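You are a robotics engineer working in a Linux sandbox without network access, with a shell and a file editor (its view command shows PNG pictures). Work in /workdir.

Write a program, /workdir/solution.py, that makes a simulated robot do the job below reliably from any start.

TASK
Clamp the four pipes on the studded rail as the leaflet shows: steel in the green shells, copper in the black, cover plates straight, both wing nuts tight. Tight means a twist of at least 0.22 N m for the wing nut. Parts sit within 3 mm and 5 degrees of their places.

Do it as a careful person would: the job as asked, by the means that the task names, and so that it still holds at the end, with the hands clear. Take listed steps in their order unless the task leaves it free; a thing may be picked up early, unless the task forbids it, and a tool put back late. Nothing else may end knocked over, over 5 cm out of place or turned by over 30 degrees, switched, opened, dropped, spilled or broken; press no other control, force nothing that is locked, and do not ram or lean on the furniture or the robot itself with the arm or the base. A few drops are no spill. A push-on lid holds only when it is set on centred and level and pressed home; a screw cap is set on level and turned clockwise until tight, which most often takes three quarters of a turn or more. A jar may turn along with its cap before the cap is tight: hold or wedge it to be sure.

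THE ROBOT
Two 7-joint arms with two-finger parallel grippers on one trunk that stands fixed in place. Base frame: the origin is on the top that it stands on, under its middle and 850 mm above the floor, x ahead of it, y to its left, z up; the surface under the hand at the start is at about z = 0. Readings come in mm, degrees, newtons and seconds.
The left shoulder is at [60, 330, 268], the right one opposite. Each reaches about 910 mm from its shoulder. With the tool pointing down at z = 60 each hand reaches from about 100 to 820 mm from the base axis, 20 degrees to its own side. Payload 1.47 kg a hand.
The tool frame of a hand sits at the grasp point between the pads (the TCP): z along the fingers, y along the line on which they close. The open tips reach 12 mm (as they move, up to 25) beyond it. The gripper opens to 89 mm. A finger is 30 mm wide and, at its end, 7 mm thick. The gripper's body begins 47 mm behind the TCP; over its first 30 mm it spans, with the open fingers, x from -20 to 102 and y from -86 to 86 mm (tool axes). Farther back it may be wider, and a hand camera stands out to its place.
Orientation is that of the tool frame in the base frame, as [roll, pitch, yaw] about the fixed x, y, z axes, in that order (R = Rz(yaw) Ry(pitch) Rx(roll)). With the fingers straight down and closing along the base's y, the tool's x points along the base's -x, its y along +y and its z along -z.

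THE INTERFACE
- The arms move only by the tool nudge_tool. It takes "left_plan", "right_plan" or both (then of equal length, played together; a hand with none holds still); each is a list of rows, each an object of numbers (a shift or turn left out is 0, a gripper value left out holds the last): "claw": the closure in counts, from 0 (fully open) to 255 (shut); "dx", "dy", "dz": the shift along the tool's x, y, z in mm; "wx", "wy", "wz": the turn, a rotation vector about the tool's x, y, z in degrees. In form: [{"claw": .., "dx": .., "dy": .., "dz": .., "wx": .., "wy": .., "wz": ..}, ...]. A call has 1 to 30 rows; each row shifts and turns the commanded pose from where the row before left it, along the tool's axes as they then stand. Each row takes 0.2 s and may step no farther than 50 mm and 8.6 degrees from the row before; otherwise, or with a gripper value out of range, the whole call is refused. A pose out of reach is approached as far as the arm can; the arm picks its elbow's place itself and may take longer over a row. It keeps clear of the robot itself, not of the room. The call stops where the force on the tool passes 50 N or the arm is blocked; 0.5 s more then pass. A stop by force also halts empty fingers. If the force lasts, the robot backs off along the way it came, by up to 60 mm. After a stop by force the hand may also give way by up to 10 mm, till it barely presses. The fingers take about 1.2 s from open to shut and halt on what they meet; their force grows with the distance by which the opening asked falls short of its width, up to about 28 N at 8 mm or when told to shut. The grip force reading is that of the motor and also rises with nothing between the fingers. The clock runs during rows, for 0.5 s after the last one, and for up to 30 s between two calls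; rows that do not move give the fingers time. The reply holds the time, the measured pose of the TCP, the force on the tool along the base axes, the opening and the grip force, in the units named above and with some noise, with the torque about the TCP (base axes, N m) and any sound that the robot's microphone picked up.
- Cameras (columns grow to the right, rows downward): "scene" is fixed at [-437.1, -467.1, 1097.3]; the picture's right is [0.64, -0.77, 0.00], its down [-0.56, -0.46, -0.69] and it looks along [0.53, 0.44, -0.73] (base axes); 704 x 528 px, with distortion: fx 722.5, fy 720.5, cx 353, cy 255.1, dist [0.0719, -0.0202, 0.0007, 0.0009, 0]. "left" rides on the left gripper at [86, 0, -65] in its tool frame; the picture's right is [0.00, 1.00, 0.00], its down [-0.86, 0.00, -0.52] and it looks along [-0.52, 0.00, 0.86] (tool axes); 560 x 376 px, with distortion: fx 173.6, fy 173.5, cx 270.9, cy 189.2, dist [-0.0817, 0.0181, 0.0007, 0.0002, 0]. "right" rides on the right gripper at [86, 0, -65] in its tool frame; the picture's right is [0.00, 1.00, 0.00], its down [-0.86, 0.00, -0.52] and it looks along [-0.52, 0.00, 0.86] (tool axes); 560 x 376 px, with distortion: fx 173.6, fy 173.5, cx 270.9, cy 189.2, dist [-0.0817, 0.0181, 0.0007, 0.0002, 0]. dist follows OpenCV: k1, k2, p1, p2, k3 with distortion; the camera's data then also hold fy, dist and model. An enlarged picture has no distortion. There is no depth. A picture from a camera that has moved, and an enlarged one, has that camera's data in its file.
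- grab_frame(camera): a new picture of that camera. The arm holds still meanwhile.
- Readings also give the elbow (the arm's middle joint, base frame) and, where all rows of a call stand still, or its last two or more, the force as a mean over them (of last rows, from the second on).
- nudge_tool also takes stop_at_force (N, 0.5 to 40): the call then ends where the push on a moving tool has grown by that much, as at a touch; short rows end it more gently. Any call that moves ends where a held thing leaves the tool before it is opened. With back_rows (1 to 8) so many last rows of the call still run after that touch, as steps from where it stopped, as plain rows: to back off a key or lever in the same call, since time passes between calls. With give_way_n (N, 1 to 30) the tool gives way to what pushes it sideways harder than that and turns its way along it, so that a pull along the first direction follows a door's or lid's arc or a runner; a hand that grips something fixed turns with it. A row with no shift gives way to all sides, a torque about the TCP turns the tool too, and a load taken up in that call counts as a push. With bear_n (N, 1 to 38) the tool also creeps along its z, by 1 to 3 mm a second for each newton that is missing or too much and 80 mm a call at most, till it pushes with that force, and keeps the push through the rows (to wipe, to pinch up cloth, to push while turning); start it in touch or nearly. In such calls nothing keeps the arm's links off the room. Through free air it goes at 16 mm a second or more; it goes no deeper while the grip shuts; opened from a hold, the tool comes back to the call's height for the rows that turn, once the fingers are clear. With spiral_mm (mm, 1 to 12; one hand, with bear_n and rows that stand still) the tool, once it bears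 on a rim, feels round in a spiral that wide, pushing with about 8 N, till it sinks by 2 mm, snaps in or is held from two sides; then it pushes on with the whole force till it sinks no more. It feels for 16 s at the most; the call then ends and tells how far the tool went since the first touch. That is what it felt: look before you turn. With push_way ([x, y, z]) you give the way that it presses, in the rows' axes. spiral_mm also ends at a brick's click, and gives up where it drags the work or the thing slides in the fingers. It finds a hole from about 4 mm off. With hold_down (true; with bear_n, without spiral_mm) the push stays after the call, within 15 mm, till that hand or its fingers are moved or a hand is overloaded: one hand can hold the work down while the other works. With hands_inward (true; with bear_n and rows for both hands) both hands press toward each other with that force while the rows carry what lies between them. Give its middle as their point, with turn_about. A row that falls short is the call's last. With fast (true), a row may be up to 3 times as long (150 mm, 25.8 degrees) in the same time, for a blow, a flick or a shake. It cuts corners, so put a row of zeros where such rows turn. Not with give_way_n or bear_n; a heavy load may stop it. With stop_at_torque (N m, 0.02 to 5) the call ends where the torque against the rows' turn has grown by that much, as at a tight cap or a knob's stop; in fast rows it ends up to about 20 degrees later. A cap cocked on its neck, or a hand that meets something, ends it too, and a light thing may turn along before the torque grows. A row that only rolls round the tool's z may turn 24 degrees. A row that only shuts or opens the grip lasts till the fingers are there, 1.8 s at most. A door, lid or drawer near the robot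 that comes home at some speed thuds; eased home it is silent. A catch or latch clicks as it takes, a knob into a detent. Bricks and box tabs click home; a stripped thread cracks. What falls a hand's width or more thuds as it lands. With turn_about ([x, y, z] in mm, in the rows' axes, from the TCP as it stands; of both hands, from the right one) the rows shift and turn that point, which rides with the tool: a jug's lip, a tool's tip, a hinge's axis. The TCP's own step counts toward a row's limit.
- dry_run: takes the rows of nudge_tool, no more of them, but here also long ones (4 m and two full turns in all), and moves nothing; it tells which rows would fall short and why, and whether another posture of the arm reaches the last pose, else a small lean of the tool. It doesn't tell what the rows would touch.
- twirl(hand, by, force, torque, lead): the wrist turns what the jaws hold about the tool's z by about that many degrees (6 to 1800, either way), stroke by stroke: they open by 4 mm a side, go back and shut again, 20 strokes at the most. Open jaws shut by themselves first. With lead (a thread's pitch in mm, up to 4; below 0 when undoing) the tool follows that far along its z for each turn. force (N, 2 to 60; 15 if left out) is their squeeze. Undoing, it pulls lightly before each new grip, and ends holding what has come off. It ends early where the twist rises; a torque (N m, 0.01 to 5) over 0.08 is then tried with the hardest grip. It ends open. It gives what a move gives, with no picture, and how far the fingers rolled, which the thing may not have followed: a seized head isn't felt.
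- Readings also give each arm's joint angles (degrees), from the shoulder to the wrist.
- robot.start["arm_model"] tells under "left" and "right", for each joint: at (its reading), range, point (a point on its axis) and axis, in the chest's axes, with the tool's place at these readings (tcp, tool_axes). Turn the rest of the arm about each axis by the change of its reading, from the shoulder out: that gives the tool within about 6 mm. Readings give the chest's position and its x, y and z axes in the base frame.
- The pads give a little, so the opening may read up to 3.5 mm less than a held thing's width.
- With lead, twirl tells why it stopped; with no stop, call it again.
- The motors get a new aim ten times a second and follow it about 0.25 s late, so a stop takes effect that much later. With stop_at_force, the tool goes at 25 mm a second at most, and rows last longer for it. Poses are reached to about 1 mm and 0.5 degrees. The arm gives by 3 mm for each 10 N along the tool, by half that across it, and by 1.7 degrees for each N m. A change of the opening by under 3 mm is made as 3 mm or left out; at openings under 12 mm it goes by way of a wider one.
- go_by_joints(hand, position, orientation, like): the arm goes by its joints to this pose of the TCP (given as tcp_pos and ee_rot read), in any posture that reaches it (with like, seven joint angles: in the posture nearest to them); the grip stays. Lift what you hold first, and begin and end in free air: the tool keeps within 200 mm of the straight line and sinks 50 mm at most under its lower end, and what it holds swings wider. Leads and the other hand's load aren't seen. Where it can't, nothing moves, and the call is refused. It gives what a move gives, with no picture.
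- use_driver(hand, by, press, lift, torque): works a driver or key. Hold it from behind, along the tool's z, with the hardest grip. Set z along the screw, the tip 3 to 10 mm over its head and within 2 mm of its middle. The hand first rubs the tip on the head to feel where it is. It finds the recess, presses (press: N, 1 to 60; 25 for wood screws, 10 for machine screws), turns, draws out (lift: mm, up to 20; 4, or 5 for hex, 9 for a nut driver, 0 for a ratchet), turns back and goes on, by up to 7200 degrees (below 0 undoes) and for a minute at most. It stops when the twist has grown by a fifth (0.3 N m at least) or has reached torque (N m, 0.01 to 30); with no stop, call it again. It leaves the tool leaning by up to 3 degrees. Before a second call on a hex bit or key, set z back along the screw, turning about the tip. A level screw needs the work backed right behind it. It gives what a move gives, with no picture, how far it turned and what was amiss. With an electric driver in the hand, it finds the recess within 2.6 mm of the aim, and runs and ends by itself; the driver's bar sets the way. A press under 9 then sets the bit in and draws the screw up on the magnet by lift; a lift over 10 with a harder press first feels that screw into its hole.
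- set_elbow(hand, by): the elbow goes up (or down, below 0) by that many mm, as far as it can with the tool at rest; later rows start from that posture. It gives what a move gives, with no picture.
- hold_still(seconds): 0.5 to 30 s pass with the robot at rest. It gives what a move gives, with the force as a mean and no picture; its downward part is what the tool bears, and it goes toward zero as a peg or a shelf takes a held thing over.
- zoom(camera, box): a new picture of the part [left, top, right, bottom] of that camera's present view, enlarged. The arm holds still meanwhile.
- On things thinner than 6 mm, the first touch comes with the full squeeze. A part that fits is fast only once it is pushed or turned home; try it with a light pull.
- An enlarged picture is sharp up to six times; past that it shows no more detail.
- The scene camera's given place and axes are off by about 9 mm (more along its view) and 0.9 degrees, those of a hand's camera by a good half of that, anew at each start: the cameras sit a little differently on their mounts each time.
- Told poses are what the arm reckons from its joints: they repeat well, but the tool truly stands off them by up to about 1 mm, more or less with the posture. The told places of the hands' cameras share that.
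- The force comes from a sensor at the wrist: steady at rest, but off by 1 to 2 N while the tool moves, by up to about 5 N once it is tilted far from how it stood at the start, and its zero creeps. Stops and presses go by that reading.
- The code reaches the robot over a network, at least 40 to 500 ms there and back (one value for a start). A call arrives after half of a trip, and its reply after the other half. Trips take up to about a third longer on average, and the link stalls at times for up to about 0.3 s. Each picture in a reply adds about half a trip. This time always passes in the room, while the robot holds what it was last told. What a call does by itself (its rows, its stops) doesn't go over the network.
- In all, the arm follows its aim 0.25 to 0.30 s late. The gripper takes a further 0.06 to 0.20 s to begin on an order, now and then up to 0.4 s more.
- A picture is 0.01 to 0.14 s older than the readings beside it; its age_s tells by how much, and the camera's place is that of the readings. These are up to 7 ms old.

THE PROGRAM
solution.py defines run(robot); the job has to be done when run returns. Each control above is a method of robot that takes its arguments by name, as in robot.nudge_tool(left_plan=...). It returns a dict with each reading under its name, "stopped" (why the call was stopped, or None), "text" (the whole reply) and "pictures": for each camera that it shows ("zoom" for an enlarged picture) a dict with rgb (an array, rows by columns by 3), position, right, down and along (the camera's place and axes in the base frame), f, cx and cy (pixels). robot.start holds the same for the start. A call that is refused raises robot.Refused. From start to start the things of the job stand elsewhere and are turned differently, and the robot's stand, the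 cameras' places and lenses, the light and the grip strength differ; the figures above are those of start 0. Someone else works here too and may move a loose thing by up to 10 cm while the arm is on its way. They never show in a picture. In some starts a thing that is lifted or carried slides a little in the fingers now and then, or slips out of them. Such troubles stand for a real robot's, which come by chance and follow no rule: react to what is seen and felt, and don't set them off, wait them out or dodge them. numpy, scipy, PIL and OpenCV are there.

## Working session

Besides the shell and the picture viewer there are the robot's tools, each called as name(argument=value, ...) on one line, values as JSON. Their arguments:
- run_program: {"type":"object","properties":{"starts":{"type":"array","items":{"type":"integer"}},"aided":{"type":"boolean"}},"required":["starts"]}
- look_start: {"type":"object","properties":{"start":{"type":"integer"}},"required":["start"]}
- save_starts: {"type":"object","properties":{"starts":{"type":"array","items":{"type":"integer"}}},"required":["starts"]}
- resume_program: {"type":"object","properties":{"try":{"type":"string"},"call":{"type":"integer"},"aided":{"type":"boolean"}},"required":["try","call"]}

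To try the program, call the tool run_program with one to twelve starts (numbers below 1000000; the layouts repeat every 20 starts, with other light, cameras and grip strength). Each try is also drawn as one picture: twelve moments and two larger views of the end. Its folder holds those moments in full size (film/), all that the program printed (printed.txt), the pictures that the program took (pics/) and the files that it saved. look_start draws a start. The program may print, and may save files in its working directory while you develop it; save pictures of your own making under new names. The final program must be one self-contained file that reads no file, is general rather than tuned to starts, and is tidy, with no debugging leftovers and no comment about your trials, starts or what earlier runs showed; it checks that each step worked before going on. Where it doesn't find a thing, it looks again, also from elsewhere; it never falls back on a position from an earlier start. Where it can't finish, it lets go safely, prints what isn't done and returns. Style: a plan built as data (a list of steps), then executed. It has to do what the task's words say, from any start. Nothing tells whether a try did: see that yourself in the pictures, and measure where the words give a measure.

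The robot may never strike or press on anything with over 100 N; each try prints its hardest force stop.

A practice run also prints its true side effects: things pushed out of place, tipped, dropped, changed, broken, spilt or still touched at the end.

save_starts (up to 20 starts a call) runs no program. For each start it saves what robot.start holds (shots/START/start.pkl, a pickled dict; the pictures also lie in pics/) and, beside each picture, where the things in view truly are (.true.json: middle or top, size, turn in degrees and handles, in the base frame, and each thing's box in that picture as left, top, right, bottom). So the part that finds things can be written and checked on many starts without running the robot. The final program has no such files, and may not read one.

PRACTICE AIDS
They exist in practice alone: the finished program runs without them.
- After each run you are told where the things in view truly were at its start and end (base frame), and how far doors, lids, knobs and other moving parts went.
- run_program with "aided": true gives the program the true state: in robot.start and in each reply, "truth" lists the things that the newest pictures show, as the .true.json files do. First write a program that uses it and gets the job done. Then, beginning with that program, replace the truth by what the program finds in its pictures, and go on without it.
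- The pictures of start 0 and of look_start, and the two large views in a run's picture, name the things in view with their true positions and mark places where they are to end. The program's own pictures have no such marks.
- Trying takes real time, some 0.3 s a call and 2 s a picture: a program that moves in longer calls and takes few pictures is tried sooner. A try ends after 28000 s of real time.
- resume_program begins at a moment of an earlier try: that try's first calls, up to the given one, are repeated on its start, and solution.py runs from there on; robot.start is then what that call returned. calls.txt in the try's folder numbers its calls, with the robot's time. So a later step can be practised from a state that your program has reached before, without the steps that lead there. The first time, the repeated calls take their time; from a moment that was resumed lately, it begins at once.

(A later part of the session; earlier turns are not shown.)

```bash
cd /workdir && wc -l src/*.py dev/*.py && cat src/a_head.py src/b_arm.py
```

```text
    85 src/a_head.py
   122 src/b_arm.py
   250 src/c_shapes.py
   274 src/d_hand.py
   162 src/e1_view.py
   152 src/e2_fit.py
   158 src/e3_find.py
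   103 src/e4_setup.py
   139 src/f_choose.py
   175 src/g_handle.py
    79 src/h_job.py
    24 dev/arm1.py
    23 dev/blind.py
    28 dev/cal1.py
    32 dev/cal2.py
    26 dev/cal3.py
    24 dev/cal4.py
     6 dev/cal5.py
    16 dev/cal6.py
    15 dev/cal7.py
    11 dev/cal8.py
     7 dev/dry.py
    21 dev/f1.py
    40 dev/fake.py
    32 dev/geo1.py
    22 dev/geo2.py
    17 dev/geo3.py
    19 dev/geo4.py
    73 dev/hook.py
    16 dev/kin.py
    13 dev/lay.py
    70 dev/lib2.py
    40 dev/load.py
    11 dev/mont.py
     2 dev/off.py
    25 dev/p1.py
    52 dev/p2.py
    43 dev/p3.py
    25 dev/p4.py
    24 dev/plan1.py
    48 dev/plib.py
    41 dev/r1.py
    14 dev/r2.py
    22 dev/r3.py
    16 dev/r4.py
    15 dev/sal.py
     3 dev/show.py
    10 dev/stopnut.py
    21 dev/t1.py
     6 dev/tmp.py
    16 dev/truth.py
    79 dev/vis.py
  2747 total
"""Clamps four pipes on the studded rail, in the order of the leaflet.

The hand cameras find every part by fitting its shape to the picture. Each grip and
each path is checked against a model of the bench before the arm moves, and each
placed part is measured before the next one is fetched. The job itself is PLAN, at
the end of the file. Lengths are in mm, angles in degrees, poses 4 x 4 matrices.
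"""
import contextlib
import heapq
import itertools
from dataclasses import dataclass, field

import cv2
import numpy as np
from scipy.spatial.transform import Rotation


class Trouble(Exception):
    """A step did not go as it should."""


class Refusal(Trouble):
    """The robot declined a call, and nothing moved."""


# ---------------------------------------------------------------- poses

def shift(x=0.0, y=0.0, z=0.0):
    pose = np.eye(4)
    pose[:3, 3] = x, y, z
    return pose


def twist(six):
    """The pose given by a shift and a rotation vector."""
    pose = shift(*six[:3])
    pose[:3, :3] = cv2.Rodrigues(np.radians(np.array(six[3:], float)))[0]
    return pose


def turn(x=0.0, y=0.0, z=0.0):
    return twist([0, 0, 0, x, y, z])


def untwist(pose):
    return np.r_[pose[:3, 3], Rotation.from_matrix(pose[:3, :3]).as_rotvec(degrees=True)]


def inverse(pose):
    back = np.eye(4)
    back[:3, :3] = pose[:3, :3].T
    back[:3, 3] = -pose[:3, 3] @ pose[:3, :3]
    return back


def apply(pose, points):
    """Points carried by a pose, or by each of a stack of poses."""
    moved = np.asarray(points, float) @ np.swapaxes(pose[..., :3, :3], -1, -2)
    return moved + (pose[..., None, :3, 3] if pose.ndim > 2 else pose[:3, 3])


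def apart(a, b):
    """The distance and the angle between two poses."""
    six = untwist(inverse(a) @ b)
    return np.linalg.norm(six[:3]), np.linalg.norm(six[3:])


def angle(a, b):
    return np.degrees(np.arccos(np.clip(np.dot(unit(a), unit(b)), -1, 1)))


def unit(vectors):
    vectors = np.asarray(vectors, float)
    return vectors / (np.linalg.norm(vectors, axis=-1, keepdims=True) + 1e-12)


def aligning(a, b):
    """The smallest turn that takes direction a to direction b."""
    return turn(*unit(np.cross(a, b)) * angle(a, b))


UP = np.array([0.0, 0.0, 1.0])
DOWN = turn(y=180)      # the tool pointing down, its camera toward -x


# ---------------------------------------------------------------- room and robot as solids

def box(low, high, frame=np.eye(4)):
    """A solid as its middle's pose and its half sizes."""
    low, high = np.array(low, float), np.array(high, float)
    return frame @ shift(*(low + high) / 2), np.abs(high - low) / 2


def moved(frame, boxes):
    return [(frame @ pose, half) for pose, half in boxes]


def distance_to_boxes(points, boxes):
    """Each point's distance from the nearest box, below 0 inside one."""
    flat = points.reshape(-1, 3).astype(np.float32)
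    nearest = np.full(len(flat), 1e3, np.float32)
    for pose, half in boxes:
        back = inverse(pose).astype(np.float32)
        over = np.abs(back[:3, :3] @ flat.T + back[:3, 3:]) - half.astype(np.float32)[:, None]
        outside = np.sqrt((np.maximum(over, 0) ** 2).sum(0))
        nearest = np.minimum(nearest, outside + np.minimum(over.max(0), 0))
    return nearest.reshape(points.shape[:-1])


def distance_between_balls(a, a_radius, b, b_radius):
    """The least gap between two sets of balls, for each of a stack of postures."""
    square = (a ** 2).sum(-1)[..., :, None] + (b ** 2).sum(-1)[..., None, :] - 2 * a @ np.swapaxes(b, -1, -2)
    return (np.sqrt(np.maximum(square, 0)) - a_radius[:, None] - b_radius).min((-1, -2))


def finger_reach(gap):
    """How far the finger tips stand beyond the tool point at this opening."""
    return np.sqrt(55.0 ** 2 - (gap / 2 - 9) ** 2) - 30.0


def gripper_balls(gap):
    """The gripper as balls (x, y, z, radius) in the tool frame; all but the fingers have a margin."""
    y, z = gap / 2, finger_reach(gap)
    side = [(x, y + 3.3, z - back, 3.4) for x in np.linspace(-12.6, 12.6, 5) for back in (3.4, 10, 18, 27, 36)]
    side += [(x, y + out, z, 0) for x in (-15.5, 15.5) for out in (0, 6.6)]
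    side += [(0, y + 7.5, z - 14, 6.5), (0, y + 9, z - 25, 7), (0, y + 12, z - 35, 9),
             (9, y + 11, z - 46, 12), (-9, y + 11, z - 46, 12), (0, y + 19, z - 52, 13),
             (0, y + 26, z - 63, 18), (0, y / 2 + 37, z / 2 - 77, 19),
             (0, 14, -69, 23), (0, 30, -69, 23), (0, 22, -92, 32), (0, 12, -118, 40)]
    side += [(x, 6, back, 12) for x in (78, 94) for back in (-62, -78)]
    middle = [(0, 0, -69, 23), (0, 0, -150, 45), (70, 0, -95, 12), (55, 0, -110, 12), (40, 0, -125, 12)]
    return np.array(side + [(x, -y, z, r) for x, y, z, r in side] + middle)


# The right arm, stretched upward, as (link, x, y, z, radius) from its shoulder; the left is its mirror image.
ARM_BALLS = np.array([
    (0, 0, 0, -262, 62), (0, 0, 0, -200, 48), (0, 0, 0, -160, 48), (0, 0, 0, -120, 48), (1, 0, 0, -70, 50),
    (1, 0, 0, 0, 54), (1, 0, 40, 0, 50), (2, 0, 90, 0, 50), (2, 0, 95, 60, 48), (2, 0, 55, 120, 48),
    (2, 0, 0, 170, 48), (3, 0, 0, 240, 50), (3, 52, -20, 293, 50), (4, 52, -85, 293, 46), (4, 15, -85, 340, 44),
    (4, -25, -20, 385, 48), (4, -25, 0, 440, 44), (5, -25, 0, 490, 42), (5, -25, -35, 550, 42),
    (5, -25, -72, 600, 40), (5, -25, -72, 635, 40), (6, -25, -10, 635, 42), (6, -101, 0, 605, 42),
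    (6, -101, 0, 650, 42), (6, -101, 0, 700, 42)], float)
MAST_BALLS = np.array([(-10 - 0.33 * h, 0, 120 + h, 32 + 0.02 * h) for h in range(0, 560, 35)]
                      + [(-140, y, 790, 90) for y in (-50, 50)] + [(0, 0, 35, 58)], float)
ROBOT_FEET = [box((-110, -32, 92), (75, 32, 120)),
              *[box((-r, -r, 0), (r, r, top), shift(x, y) @ turn(z=yaw))
                for x, y, r, top in ((0, 0, 42, 90), (60, 330, 47, 12), (60, -330, 47, 12)) for yaw in (0, 30, 60)]]


class Chain:
    """An arm's kinematics, for many postures at once."""

    def __init__(self, model, chest, mirrored):
        self.limits = np.array(model['range']) - [(0, 0), (0, 0), (0, 0), (-30, 2), (0, 0), (0, 0), (-6, 6)]
        self.points, self.axes = apply(chest, model['point']), unit(model['axis']) @ chest[:3, :3].T
        tool = shift(*model['tcp'])
        tool[:3, :3] = Rotation.from_matrix(np.transpose(model['tool_axes'])).as_matrix()
        upright = self.links(-np.array([model['at']]))[0]
        self.points = np.array([apply(link, point) for link, point in zip(upright, self.points)])
        self.axes = np.array([link[:3, :3] @ axis for link, axis in zip(upright, self.axes)])
        self.tool_at_zero = upright[7] @ chest @ tool
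        self.ball_link, self.ball_radius = ARM_BALLS[:, 0].astype(int), ARM_BALLS[:, 4]
        self.ball_centre = self.points[0] + ARM_BALLS[:, 1:4] * (1, -1 if mirrored else 1, 1)

    def links(self, joints):
        poses = np.tile(np.eye(4), (len(joints), 8, 1, 1))
        for i, (axis, point) in enumerate(zip(self.axes, self.points)):
            cross, angles = np.cross(np.eye(3), axis), np.radians(joints[:, i])[:, None, None]
            step = poses[:, i + 1]
            step[:, :3, :3] += np.sin(angles) * cross + (1 - np.cos(angles)) * (cross @ cross)
            step[:, :3, 3] = point - step[:, :3, :3] @ point
            poses[:, i + 1] = poses[:, i] @ step
        return poses

    def tool(self, joints):
        return self.links(np.array([joints], float))[0, 7] @ self.tool_at_zero

    def balls(self, joints):
        """The arm's ball centres and the tool's poses."""
        links = self.links(joints)
        own = links[:, self.ball_link]
        return (own[..., :3, :3] @ self.ball_centre[..., None])[..., 0] + own[..., :3, 3], links[:, 7] @ self.tool_at_zero

    def solve(self, goal, seeds, rounds=30):
        """From each seed, the nearby posture that puts the tool at the goal, and whether there is one."""
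        joints = np.array(seeds, float)
        for _ in range(rounds):
            links = self.links(joints)
            tool = links[:, 7] @ self.tool_at_zero
            spin = Rotation.from_matrix(goal[:3, :3] @ np.swapaxes(tool[:, :3, :3], 1, 2)).as_rotvec()
            error = np.c_[(goal[:3, 3] - tool[:, :3, 3]) / 300, spin]
            size = np.linalg.norm(error, axis=1)
            if size.max() < 1e-4:
                break
            axes = (links[:, :7, :3, :3] @ self.axes[..., None])[..., 0]
            points = (links[:, :7, :3, :3] @ self.points[..., None])[..., 0] + links[:, :7, :3, 3]
            slopes = np.concatenate([np.cross(axes, tool[:, None, :3, 3] - points) / 300, axes], 2)
            damped = np.swapaxes(slopes, 1, 2) @ slopes + (1e-5 + 0.05 * size ** 2)[:, None, None] * np.eye(6)
            joints += np.degrees(slopes @ np.linalg.solve(damped, error[..., None]))[..., 0]
        middle = self.limits.mean(1)
        return (joints - middle + 180) % 360 - 180 + middle, size < 1e-3

    def slack(self, joints):
        """How far the joint nearest to its end is from it."""
        return np.minimum(joints - self.limits[:, 0], self.limits[:, 1] - joints).min(-1)
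```

```bash
cd /workdir && cat src/c_shapes.py
```

```text
# ---------------------------------------------------------------- shapes

def arc(x, y, radius, first=0, last=360, count=25):
    angles = np.radians(np.linspace(first, last, count))[:count - (last - first == 360)]
    return list(np.c_[x + radius * np.cos(angles), y + radius * np.sin(angles)])


def rectangle(x0, y0, x1, y1):
    return [(x0, y0), (x1, y0), (x1, y1), (x0, y1)]


class Prism:
    """An outline drawn out along its frame's z, from low to high."""
    CELL = 0.25

    def __init__(self, outline, low, high, frame=np.eye(4)):
        outline = np.array(outline, float)
        if cv2.contourArea(outline.astype(np.float32), True) < 0:
            outline = outline[::-1]
        self.outline, self.low, self.high, self.frame = outline, low, high, frame
        self.rings = [apply(frame, np.c_[outline, np.full(len(outline), z)]) for z in (low, high)]
        self.origin = outline.min(0) - 1
        self.mask = np.zeros(((np.ptp(outline, axis=0) + 2) / self.CELL).astype(int)[::-1], np.uint8)
        cv2.fillPoly(self.mask, [np.round((outline - self.origin) / self.CELL).astype(np.int32)], 1)

    def holds(self, points):
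        local = apply(inverse(self.frame), points.reshape(-1, 3))
        cell = np.clip((local[:, :2] - self.origin) / self.CELL + 0.5, 0, np.array(self.mask.shape[::-1]) - 1).astype(int)
        within = (self.mask[cell[:, 1], cell[:, 0]] > 0) & (local[:, 2] > self.low) & (local[:, 2] < self.high)
        return within.reshape(points.shape[:-1])

    def edges(self):
        """Each edge as its ends, the normals of the two faces that meet there, and whether it is sharp."""
        (lower, upper), axis = self.rings, self.frame[:3, 2]
        sides = unit(np.cross(np.roll(lower, -1, 0) - lower, axis))
        for i, side in enumerate(sides):
            following = (i + 1) % len(sides)
            yield lower[i], lower[following], side, -axis, True
            yield upper[i], upper[following], side, axis, True
            yield lower[i], upper[i], side, sides[i - 1], angle(side, sides[i - 1]) > 50


class Shape:
    """Prisms put together, and further edges on them."""

    def __init__(self, prisms, edges=(), spacing=1.5):
        self.prisms, self.spacing = prisms, spacing
        samples = []
        for a, b, first, second, sharp in [edge for prism in prisms for edge in prism.edges()] + list(edges):
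            count = max(1, round(np.linalg.norm(b - a) / spacing))
            samples += [np.r_[a + (b - a) * (i + 0.5) / count, unit(b - a), first, second, sharp] for i in range(count)]
        samples = np.array(samples, float)
        samples = samples[~self.holds(samples[:, :3] + 0.5 * unit(samples[:, 6:9] + samples[:, 9:12]))]
        self.points, self.ways, self.first, self.second = np.split(samples[:, :12], 4, 1)
        self.sharp = samples[:, 12] > 0
        self.corners = np.vstack([ring for prism in prisms for ring in prism.rings] or [self.points])
        self.half = np.abs(self.corners).max(0)

    def holds(self, points):
        return np.any([np.zeros(points.shape[:-1], bool)] + [prism.holds(points) for prism in self.prisms], 0)


def mark(outline, z, facing, closed=True):
    """The edges of an outline on a level face that looks up (1) or down (-1)."""
    line = np.array([(x, y, z) for x, y in outline + outline[:closed]], float)
    return [(a, b, facing * UP, facing * UP, True) for a, b in zip(line, line[1:])]


def bore(radius, half_depth, middle=0.0):
    """The two mouths of a hole along z."""
    return [edge for side in (1, -1) for edge in mark(arc(0, 0, radius, count=17), middle + side * half_depth, side)]


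UPRIGHT = turn(x=90)    # the frame of an outline in x and z


def shell_shape(length, height, groove_x, groove_radius):
    top = height / 2
    rim = np.degrees(np.arcsin(0.5 / groove_radius))
    grooves = [p for x in (groove_x, -groove_x) for p in arc(x, top + 0.5, groove_radius, -rim, rim - 180, 13)]
    outline = [(-length / 2, top), (-length / 2, -top), (length / 2, -top), (length / 2, top)] + grooves
    return Shape([Prism(outline, -15, 15, UPRIGHT)], bore(5.2, top))


def nut_shape():
    wing = np.array([(7.3, 1.3), (12, 2.6), (19.5, 10.3), (20.4, 12.8), (19.8, 17.5), (18.5, 20), (16, 20.9),
                     (12.2, 20), (11, 18.8), (7.3, 10.5)]) - (0, 10.45)
    return Shape([Prism(arc(0, 0, 8), -10.45, 0.05)] + [Prism(wing * (side, 1), -1.9, 1.9, UPRIGHT) for side in (1, -1)],
                 bore(4.1, 5.25, -5.2), spacing=1.0)


# ---------------------------------------------------------------- parts and the ways to hold them

@dataclass(eq=False)
class Grip:
    pose: np.ndarray        # the tool in the part's frame
    width: float
    cost: float
    final: bool             # whether the part may be mounted in this grip


def list_grips(shape, axis, width, headings, offsets, depths, final=True):
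    """The grips that close along one of the shape's axes, without meeting anything wider."""
    closing = np.eye(3)[axis]
    others = np.delete(np.arange(3), axis)
    grid = np.zeros((1, 3))
    for other in others:
        steps = np.arange(-shape.half[other] + 0.25, shape.half[other], 0.5 if shape.half[other] < 25 else 1.0)
        grid = (grid[:, None] + np.outer(steps, np.eye(3)[other])).reshape(-1, 3)
    faces = [grid[shape.holds(grid + side * closing * (width / 2 - 0.3))] for side in (1, -1)]
    wider = grid[shape.holds(grid + closing * (width / 2 + 1)) | shape.holds(grid - closing * (width / 2 + 1))]
    for heading, offset, depth in itertools.product(headings, offsets, depths):
        along = twist([0, 0, 0, *closing * heading])[:3, :3] @ -np.eye(3)[others[1]]
        across = np.cross(closing, along)
        under = [face[np.abs(face @ across - offset) < 15] for face in faces]
        if min(map(len, under)) == 0:
            continue
        tip = max((face @ along).min() for face in under) + depth
        held = min((face[face @ along < tip] for face in under), key=len)
        if ((np.abs(wider @ across - offset) < 17) & (wider @ along < tip + 1)).any() or tip - (grid @ along).min() > 55:
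            continue
        bite = np.minimum(tip - held @ along, 16 - np.abs(held @ across - offset))
        cost = 8 / min(bite.max(), 7.5) + 4 / (np.ptp(held @ across) + 4) + np.linalg.norm(held.mean(0)) / 20 + abs(offset) / 20
        for side in (1, -1):
            pose = shift(*offset * across + (tip - finger_reach(width)) * along)
            pose[:3, :3] = np.transpose([side * across, side * closing, along])
            yield Grip(pose, width, cost + 0.4 * (width > 50) + (width > 75), final)


@dataclass(eq=False)
class Kind:
    name: str
    colour: str
    shape: Shape
    grips: list
    rests: list             # the turns in which it can lie
    twins: list             # the turns that leave it as it was
    count: int = 2
    homes: tuple = ()       # where the board has places for it
    cap_tint: tuple = ()    # for a pipe, the weights of red, green and blue that bring out its caps
    solids: list = None
    grain: float = 2.0      # the mesh of the coarse search
    trials: int = 5         # how many of its best matches are fitted closely
    least: float = 0.3      # the least quality of a true fit

    def __post_init__(self):
        half = self.shape.half
        self.yaw_step = 180 / np.ceil(0.9 * half[0] / self.grain)
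        self.solids = self.solids or [box(-half, half)]
        radius = max(half.min(), 6.0)
        spans = np.maximum(half - radius, 0)
        places = [np.linspace(-span, span, int(np.ceil(1.5 * span / radius)) + 1) for span in spans]
        self.balls = np.array([(*centre, radius * 1.2) for centre in itertools.product(*places)])


ALL_ROUND, HALF_TURN = range(0, 360, 15), [np.eye(4), turn(z=180)]


def shell_kind(colour, *sizes):
    shape = shell_shape(*sizes)
    grips = [grip for axis in range(3) for grip in list_grips(
        shape, axis, 2 * shape.half[axis], ALL_ROUND, (0, 10, -10, 22, -22), (5.2, 6.6, 9, 12, 17))]
    return Kind(colour + ' shell', colour, shape, grips, [np.eye(4), turn(x=180), turn(x=90), turn(y=90)], HALF_TURN, 4)


def pipe_kind(metal, diameter, slots, cap_tint):
    radius = diameter / 2
    shape = Shape([Prism(arc(0, 0, radius), -110, 110, turn(y=90))], spacing=2.5)
    grips = list(list_grips(shape, 1, diameter, (0, 15, -15, 30, -30), (0, 15, -15, 30, -30), (8, 10)))
    half = np.array([110, radius * 0.95, radius * 0.35])
    return Kind(metal + ' pipe', metal, shape, grips, [np.eye(4)], HALF_TURN, homes=[(55, y, 20 + radius) for y in slots],
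                cap_tint=cap_tint, solids=[box(-half, half, turn(x=roll)) for roll in range(0, 180, 45)], least=0.25)


def plate_kind():
    shape = Shape([Prism(rectangle(-33, -15, 33, 15), -2.5, 2.5)], bore(4.5, 2.5))
    grips = [grip for axis in (0, 1) for grip in list_grips(shape, axis, 2 * shape.half[axis], (0, 180), (0, 10, -10), (3.7, 4.6))]
    return Kind('cover plate', 'steel', shape, grips, [np.eye(4)], HALF_TURN + [turn(x=180), turn(y=180)],
                homes=[(155, -265, 23), (155, -330, 23)], least=0.4)


def nut_kind():
    shape = nut_shape()
    by_tips = list(list_grips(shape, 0, 40.4, ALL_ROUND, (0, 7, -7, 10, -10), (6, 7.5, 8.7), final=False))
    grips = [*by_tips, *list_grips(shape, 1, 3.8, (0,), (0,), (9,)),
             *list_grips(shape, 2, 20.9, ALL_ROUND, (0, 6, -6), (6, 8, 12), final=False)]
    rests = [np.eye(4), turn(x=180), turn(x=120)] + [turn(y=roll) @ turn(x=90) for roll in (0, 17, -17)]
    return Kind('wing nut', 'brass', shape, grips, rests, HALF_TURN, grain=1.2, trials=8)


GREEN, BLACK = shell_kind('green', 82, 18, 24, 12.7), shell_kind('black', 68, 14.5, 20, 9.2)
STEEL, COPPER = pipe_kind('steel', 25, (245, 301), (1.5, 0.5, -2)), pipe_kind('copper', 18, (354, 404), (2, -4, 2))
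PLATE, NUT = plate_kind(), nut_kind()


@dataclass(eq=False)
class Part:
    kind: Kind
    pose: np.ndarray
    placed: bool = False
    shunned: list = field(default_factory=list)     # the grips that have failed on it

    def solids(self):
        return moved(self.pose, self.kind.solids)


# ---------------------------------------------------------------- the fixture, seen from the middle of the rail's foot

STUD_Y, STUD_TIP, BOARD_TOP, SEAT = 62.5, 196.0, 12.0, 116.0
TABLE = box((-1000, -2000, -100), (2000, 2000, 0))
BOARD = box((-105, -425, 0), (285, 417, BOARD_TOP))
BOARD_SHAPE = Shape([Prism(rectangle(-105, -425, 285, 417), 0, BOARD_TOP)], spacing=6)
BLOCKS = [box((130, y - 12, 0), (180, y + 12, 21)) for y in (-265, -330)]
SUPPORTS = [BOARD, *BLOCKS, box((-27, 232, 0), (137, 414, 20))]
SPOTS = [(x, y, BOARD_TOP) for x, y in ((190, -340), (-20, -330), (-30, -150), (-110, 20), (72, 0), (55, 325), (-130, 200), (70, -500))]


def rail_shape():
    """The rail's top, with its middle at the height of the seats."""
    studs = [Prism(arc(0, y, 4), 0, STUD_TIP - SEAT) for y in (-STUD_Y, STUD_Y)]
    plates = [Prism(rectangle(-42, y - 20, 42, y + 20), -3, 0) for y in (-STUD_Y, STUD_Y)]
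    marks = mark(arc(0, 0, 9.5), -3, 1)
    for side in (1, -1):
        marks += mark([(-7, 40 * side), (-7, 27 * side), (7, 27 * side), (7, 40 * side)], -3, 1, closed=False)
        marks += mark([(-40, 100 * side), (40, 100 * side)], -3, 1, closed=False)
    return Shape(studs + plates, marks)


def finger_shape(gap):
    """The outer edges of the fingers' ends as the hand's camera sees them, in the tool's frame."""
    x, y, z = np.eye(3)
    edges = [((16, 6.63, -5), (16, 6.63, -28), x, y), ((16, 2.5, -3.35), (16, 6, -3.35), x, z),
             ((10, 0.4, -1.15), (-10, 0.4, -1.15), -y, z), ((-16.15, 0.4, -5), (-16.15, 0.4, -23), -y, -x),
             ((5.1, 13.5, -11), (5.1, 13.5, -28), x, y), ((5.1, 9.5, -9.5), (5.1, 12.5, -9.5), x, z)]
    tip = np.array([0.75, gap / 2, finger_reach(gap)])
    return Shape([], [((tip + a) * side, (tip + b) * side, first * side, second * side, False)
                      for a, b, first, second in edges for side in ((1, 1, 1), (1, -1, 1))], spacing=0.6)


RAIL = rail_shape()
RAIL_SOLIDS = [box((-50, -100, 0), (50, 100, SEAT)), *[box((-4, y - 4, SEAT), (4, y + 4, STUD_TIP)) for y in (-STUD_Y, STUD_Y)],
               *[box((-30, y - 20, SEAT), (30, y + 20, 121)) for y in (-STUD_Y, STUD_Y)]]
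FLAT_FIXTURE = [BOARD, *BLOCKS, *[box((x - 12, 222, 0), (x + 12, 424, 40)) for x in (-15, 125)]]
TALL_FIXTURE = [
    *[box((95, y - 7, 0), (285, y + 7, 66)) for y in (-198, 198)], box((95, -210, 62), (285, 210, 74)),
    box((0, -212, -14), (302, 212, 1), shift(96, 0, 73) @ turn(y=-60)), box((170, -210, 62), (285, 210, 170)),
    box((305, -900, 0), (450, 900, 105)), box((-150, -900, 0), (450, -525, 70)), box((-150, -900, 0), (450, -640, 260)),
    box((-150, 490, 0), (450, 900, 80)), box((50, 540, 0), (450, 900, 260)), box((450, -1500, 0), (600, 1500, 1500))]
UNSEEN = [box((150, -900, 0), (900, 900, 210)), box((440, -900, 0), (900, 900, 335))]      # kept clear of until the board is found
```

```bash
cd /workdir && cat src/d_hand.py
```

```text
# ---------------------------------------------------------------- arms

GAPS, CLAWS = [0, 4, 7.9, 18.8, 30, 37, 54.1, 71.9, 88.8], [255, 245, 230, 200, 170, 150, 100, 50, 0]
WIDE_OPEN = GAPS[-1]
JOINT_WEIGHTS = np.array([1.0, 1.0, 0.8, 0.8, 0.6, 0.6, 0.35])
USUAL_POSTURE = np.array([0.0, -20.0, 0.0, 120.0, 0.0, 80.0, 0.0])
SCATTER = np.random.default_rng(0).normal(0, 1, (32, 7))
PARKED = np.array([56.0, -36.0, -50.0, 98.0, -27.0, 105.0, 0.0])
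FIXED_BY_HABIT = np.array([0.2, 0.4, 0.4, 0.2, 0.5, 0.3, 0.0])


def between(a, b, count):
    """Poses on the straight way from a to b, without a itself."""
    six = untwist(inverse(a) @ b)
    return [a @ twist(six * (i + 1) / count) for i in range(count)]


class Cell:
    """The robot and what it knows of the bench."""

    def __init__(self, robot):
        self.robot, self.reading = robot, robot.start
        self.random = np.random.default_rng(0)
        self.board, self.rail, self.parts = None, None, []
        self.last_seen = {}     # for a kind, where one of its parts went missing
        self.eyes = {}          # for a spot on the bench, from where it was last looked at
        self.hands = [Hand(self, side) for side in ('right', 'left')]

    def call(self, control, **arguments):
        try:
            reply = getattr(self.robot, control)(**arguments)
        except self.robot.Refused as refusal:
            raise Refusal(f'{control} was refused: {refusal}') from refusal
        if 'left_tcp_pos' in reply:
            self.reading = reply
        return reply

    def count(self, kind):
        return sum(part.kind is kind for part in self.parts)

    def lose(self, part):
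        self.parts.remove(part)
        self.last_seen[part.kind] = np.r_[part.pose[:2, 3], BOARD_TOP]

    def screens(self, without=None):
        """What may hide a part: the tall things on the bench, and the parts that are not carried."""
        if self.board is None:
            return ROBOT_FEET + UNSEEN
        absent = [without] + [hand.load for hand in self.hands]
        return (ROBOT_FEET + moved(self.board, TALL_FIXTURE) + moved(self.rail, RAIL_SOLIDS)
                + [solid for part in self.parts if part not in absent for solid in part.solids()])

    def solids(self, without=None):
        """All that stands on the bench."""
        return [TABLE] + ([] if self.board is None else moved(self.board, FLAT_FIXTURE)) + self.screens(without)

    def robot_solids(self):
        """The mast and the arms up to their wrists, roughly."""
        balls = [np.c_[hand.chain.balls(hand.joints[None])[0][0], hand.chain.ball_radius][:-5] for hand in self.hands]
        return [(shift(*ball[:3]), np.full(3, 0.85 * ball[3])) for ball in np.vstack([*balls, MAST_BALLS])]

    def ground(self, points):
        """The height of what lies under each point."""
        local = apply(inverse(self.board), points)[..., :2]
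        return np.max([(pose[2, 3] + half[2]) * (np.abs(local - pose[:2, 3]) < half[:2] - 2).all(-1) for pose, half in SUPPORTS], 0)


class Hand:
    """An arm with its gripper."""

    def __init__(self, cell, side):
        self.cell, self.side = cell, side
        start = cell.robot.start
        self.chain = Chain(start['arm_model'][side], shift(*start['chest position']), side == 'left')
        self.aim, self.camera = self.pose, CAMERA
        self.load, self.load_pose = None, None      # the part in the fingers, and its pose in the tool's frame
        self.load_origin, self.load_seen = None, None       # where it was taken, and how the camera last showed it held

    def read(self, name):
        return np.array(self.cell.reading[f'{self.side}_{name}'], float)

    @property
    def pose(self):
        pose = shift(*self.read('tcp_pos'))
        pose[:3, :3] = Rotation.from_euler('xyz', self.read('ee_rot'), degrees=True).as_matrix()
        return pose

    @property
    def joints(self):
        return self.read('joint angles')

    @property
    def gap(self):
        return float(self.read('finger_gap'))

    @property
    def other(self):
        return next(hand for hand in self.cell.hands if hand is not self)

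    def body(self):
        """The gripper and its load as balls in the tool's frame."""
        balls = gripper_balls(self.gap)
        if self.load:
            carried = self.load.kind.balls
            balls = np.vstack([balls, np.c_[apply(self.load_pose, carried[:, :3]), carried[:, 3]]])
        return balls

    def balls(self, joints, body):
        """The arm and a body on its tool, for each posture, as centres and radii."""
        arm, tools = self.chain.balls(joints)
        return np.concatenate([arm, apply(tools, body[:, :3])], 1), np.r_[self.chain.ball_radius, body[:, 3]]

    def room(self, joints, body, other_joints=PARKED, without=None):
        """For each posture, how far the arm is from the bench, the mast, the other arm and itself."""
        centres, radii = self.balls(joints, body)
        its_centres, its_radii = self.other.balls(other_joints[None], self.other.body())
        link = np.r_[self.chain.ball_link, np.full(len(body), 7)]
        moving, far, near = link > 1, link > 4, link < 3
        return np.min([(distance_to_boxes(centres[:, moving], self.cell.solids(without)) - radii[moving]).min(1),
                       distance_between_balls(centres, radii, its_centres[0], its_radii + 12),
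                       distance_between_balls(centres[:, moving], radii[moving], MAST_BALLS[:, :3], MAST_BALLS[:, 3]),
                       distance_between_balls(centres[:, far], radii[far], centres[:, near], radii[near])], 0)

    def postures(self, poses, body, margin=0.0, like=PARKED, without=None):
        """Costs and postures at the first pose from which the tool can go on through the others, best first."""
        seeds = np.vstack([like, self.joints, self.joints + 30 * SCATTER[:10], USUAL_POSTURE + 45 * SCATTER])
        first, able = self.chain.solve(poses[0], seeds)
        first = joints = first[able & (self.chain.slack(first) > 8)]
        worst = np.full(len(first), 40.0)
        for pose in poses:
            if not len(first):
                return []
            following, able = self.chain.solve(pose, joints)
            room = self.room(following, body, without=without) - margin
            slack = self.chain.slack(following) - 8
            able &= (np.abs(following - joints).max(1) < 60) & (slack > 0) & (room > 0)
            first, joints, worst = first[able], following[able], np.minimum(worst, np.minimum(room, 2 * slack))[able]
        cost = (np.linalg.norm((first - self.joints) * JOINT_WEIGHTS, axis=1) / 2 + 1200 / (worst + 5)
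                + np.linalg.norm((first - USUAL_POSTURE) * FIXED_BY_HABIT, axis=1))
        found = []
        for i in np.argsort(cost):
            if all(np.abs(first[i] - joints).max() > 12 for _, joints in found):
                found.append((cost[i], first[i]))
        return found

    def route(self, goal, margin):
        """Postures that lead to the goal along free, straight ways in the joints; None if none is found."""
        body, nodes, known = self.body(), [self.joints, goal], {}
        ends = np.minimum(self.room(np.array(nodes), body, self.other.joints) - 1, margin)
        end_points = self.chain.balls(np.array(nodes))[1][:, :3, 3]

        def free(joints):
            away = np.linalg.norm(self.chain.balls(joints)[1][:, None, :3, 3] - end_points, axis=2)
            return self.room(joints, body, self.other.joints) > np.minimum((ends + 0.15 * away).min(1), margin)

        def way_is_free(i, j):
            if (i, j) not in known:
                count = int(np.abs((nodes[i] - nodes[j]) * JOINT_WEIGHTS).max() / 1.5) + 3
                known[i, j] = known[j, i] = free(np.linspace(nodes[i], nodes[j], count)).all()
            return known[i, j]

        for spread in (None, 0, 15, 30, 45):
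            if spread is not None:
                extra = self.way_points(nodes[0], goal, spread)
                nodes += list(extra[free(extra)]) if len(extra) else []
            lengths = np.linalg.norm((np.array(nodes)[:, None] - np.array(nodes)) * JOINT_WEIGHTS, axis=2) + 15
            queue, reached = [(0.0, 0.0, [0])], set()
            while queue:
                _, length, path = heapq.heappop(queue)
                if path[-1] in reached or (len(path) > 1 and not way_is_free(*path[-2:])):
                    continue
                if path[-1] == 1:
                    return [nodes[i] for i in path]
                reached.add(path[-1])
                for i in set(range(len(nodes))) - reached:
                    total = length + lengths[path[-1], i]
                    heapq.heappush(queue, (total + lengths[i, 1] * (i != 1), total, path + [i]))
        return None

    def way_points(self, start, goal, spread):
        """Postures between two others, with the tool raised, scattered by so many degrees."""
        found = []
        for share, rise in itertools.product((0, 0.33, 0.67, 1), (70, 160, 280)):
            seed = start + share * (goal - start) + self.cell.random.normal(0, spread, 7)
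            joints, able = self.chain.solve(shift(z=rise) @ self.chain.tool(seed), [seed])
            found += list(joints[able & (self.chain.slack(joints) > 8)])
        return np.array(found)

    def travel(self, poses, like=PARKED):
        """Goes through free air to the first pose, in a posture that suits the others too."""
        self.other.park()
        self.go_to([joints for _, joints in self.postures(poses, gripper_balls(self.gap), like=like)[:4]])

    def park(self):
        if np.abs(self.joints - PARKED).max() > 10:
            self.go_to([PARKED])

    def go_to(self, postures):
        """Takes up the first of these postures to which there is a free way."""
        for margin, joints in itertools.product((18.0, 6.0), postures):
            if way := self.route(joints, margin):
                with contextlib.suppress(Refusal):
                    for start, end in zip(way, way[1:]):
                        self.swing(start, end)
                    return
        raise Trouble(f'the {self.side} arm finds no free way')

    def swing(self, start, end):
        """Goes straight in the joints, in stages that keep the tool near its own straight line."""
        points = self.chain.balls(np.linspace(start, end, 9))[1][:, :3, 3]
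        bulge = np.linalg.norm(points - np.linspace(points[0], points[-1], 9), axis=1).max()
        if bulge > 120 or points[:, 2].min() < points[[0, -1], 2].min() - 30:
            self.swing(start, (start + end) / 2)
            self.swing((start + end) / 2, end)
            return
        goal = self.chain.tool(end)
        self.arrive(self.move('go_by_joints', hand=self.side, position=goal[:3, 3].tolist(), like=end.tolist(),
                              orientation=Rotation.from_matrix(goal[:3, :3]).as_euler('xyz', degrees=True).tolist()), goal)

    def move(self, control, **arguments):
        """Makes a move, tells why it stopped, if it did, and minds that the load is still held."""
        gap = self.gap
        stopped = self.cell.call(control, **arguments)['stopped']
        self.aim = self.pose
        if part := self.load:
            part.pose = self.pose @ self.load_pose
            if 'left the tool' in str(stopped) or self.gap < max(gap - 6, gap / 2):
                self.load = None
                self.cell.lose(part)
                raise Trouble(f'the {part.kind.name} slipped out of the fingers')
        return stopped

    def arrive(self, stopped, goal):
        distance, degrees = apart(goal, self.pose)
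        if stopped or distance > 4 or degrees > 3:
            raise Trouble(f'the {self.side} arm did not get there: {stopped or "it fell short"}')
        self.aim = goal

    def nudge(self, rows, **options):
        return self.move('nudge_tool', **{f'{self.side}_plan': rows}, **options)

    def rows(self, goal, step):
        distance, degrees = apart(self.aim, goal)
        poses = [self.aim] + between(self.aim, goal, int(np.clip(max(distance / step, degrees / 7), 0, 29)) + 1)
        return [dict(zip(('dx', 'dy', 'dz', 'wx', 'wy', 'wz'), untwist(inverse(a) @ b).tolist())) for a, b in zip(poses, poses[1:])]

    def glide(self, goal, step=25.0):
        """Goes straight to a pose."""
        self.arrive(self.nudge(self.rows(goal, step)), goal)

    def feel(self, goal, force=4.0, step=4.0):
        """Goes slowly toward a pose, and tells whether a touch ended the way."""
        touched = bool(self.nudge(self.rows(goal, step), stop_at_force=force))
        if not touched:
            self.aim = goal
        return touched

    def press(self, force, rows, **options):
        """Bears straight down through these rows."""
        return self.nudge(rows, bear_n=force, push_way=(-UP @ self.aim[:3, :3]).tolist(), **options)

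    def claw(self, closure):
        aim = self.aim
        if not self.nudge([{'claw': closure}]):
            self.aim = aim

    def open(self, gap):
        self.load = None
        if abs(gap - self.gap) > 2:
            self.claw(round(float(np.interp(gap, GAPS, CLAWS))))

    def shut(self):
        self.claw(255)
```

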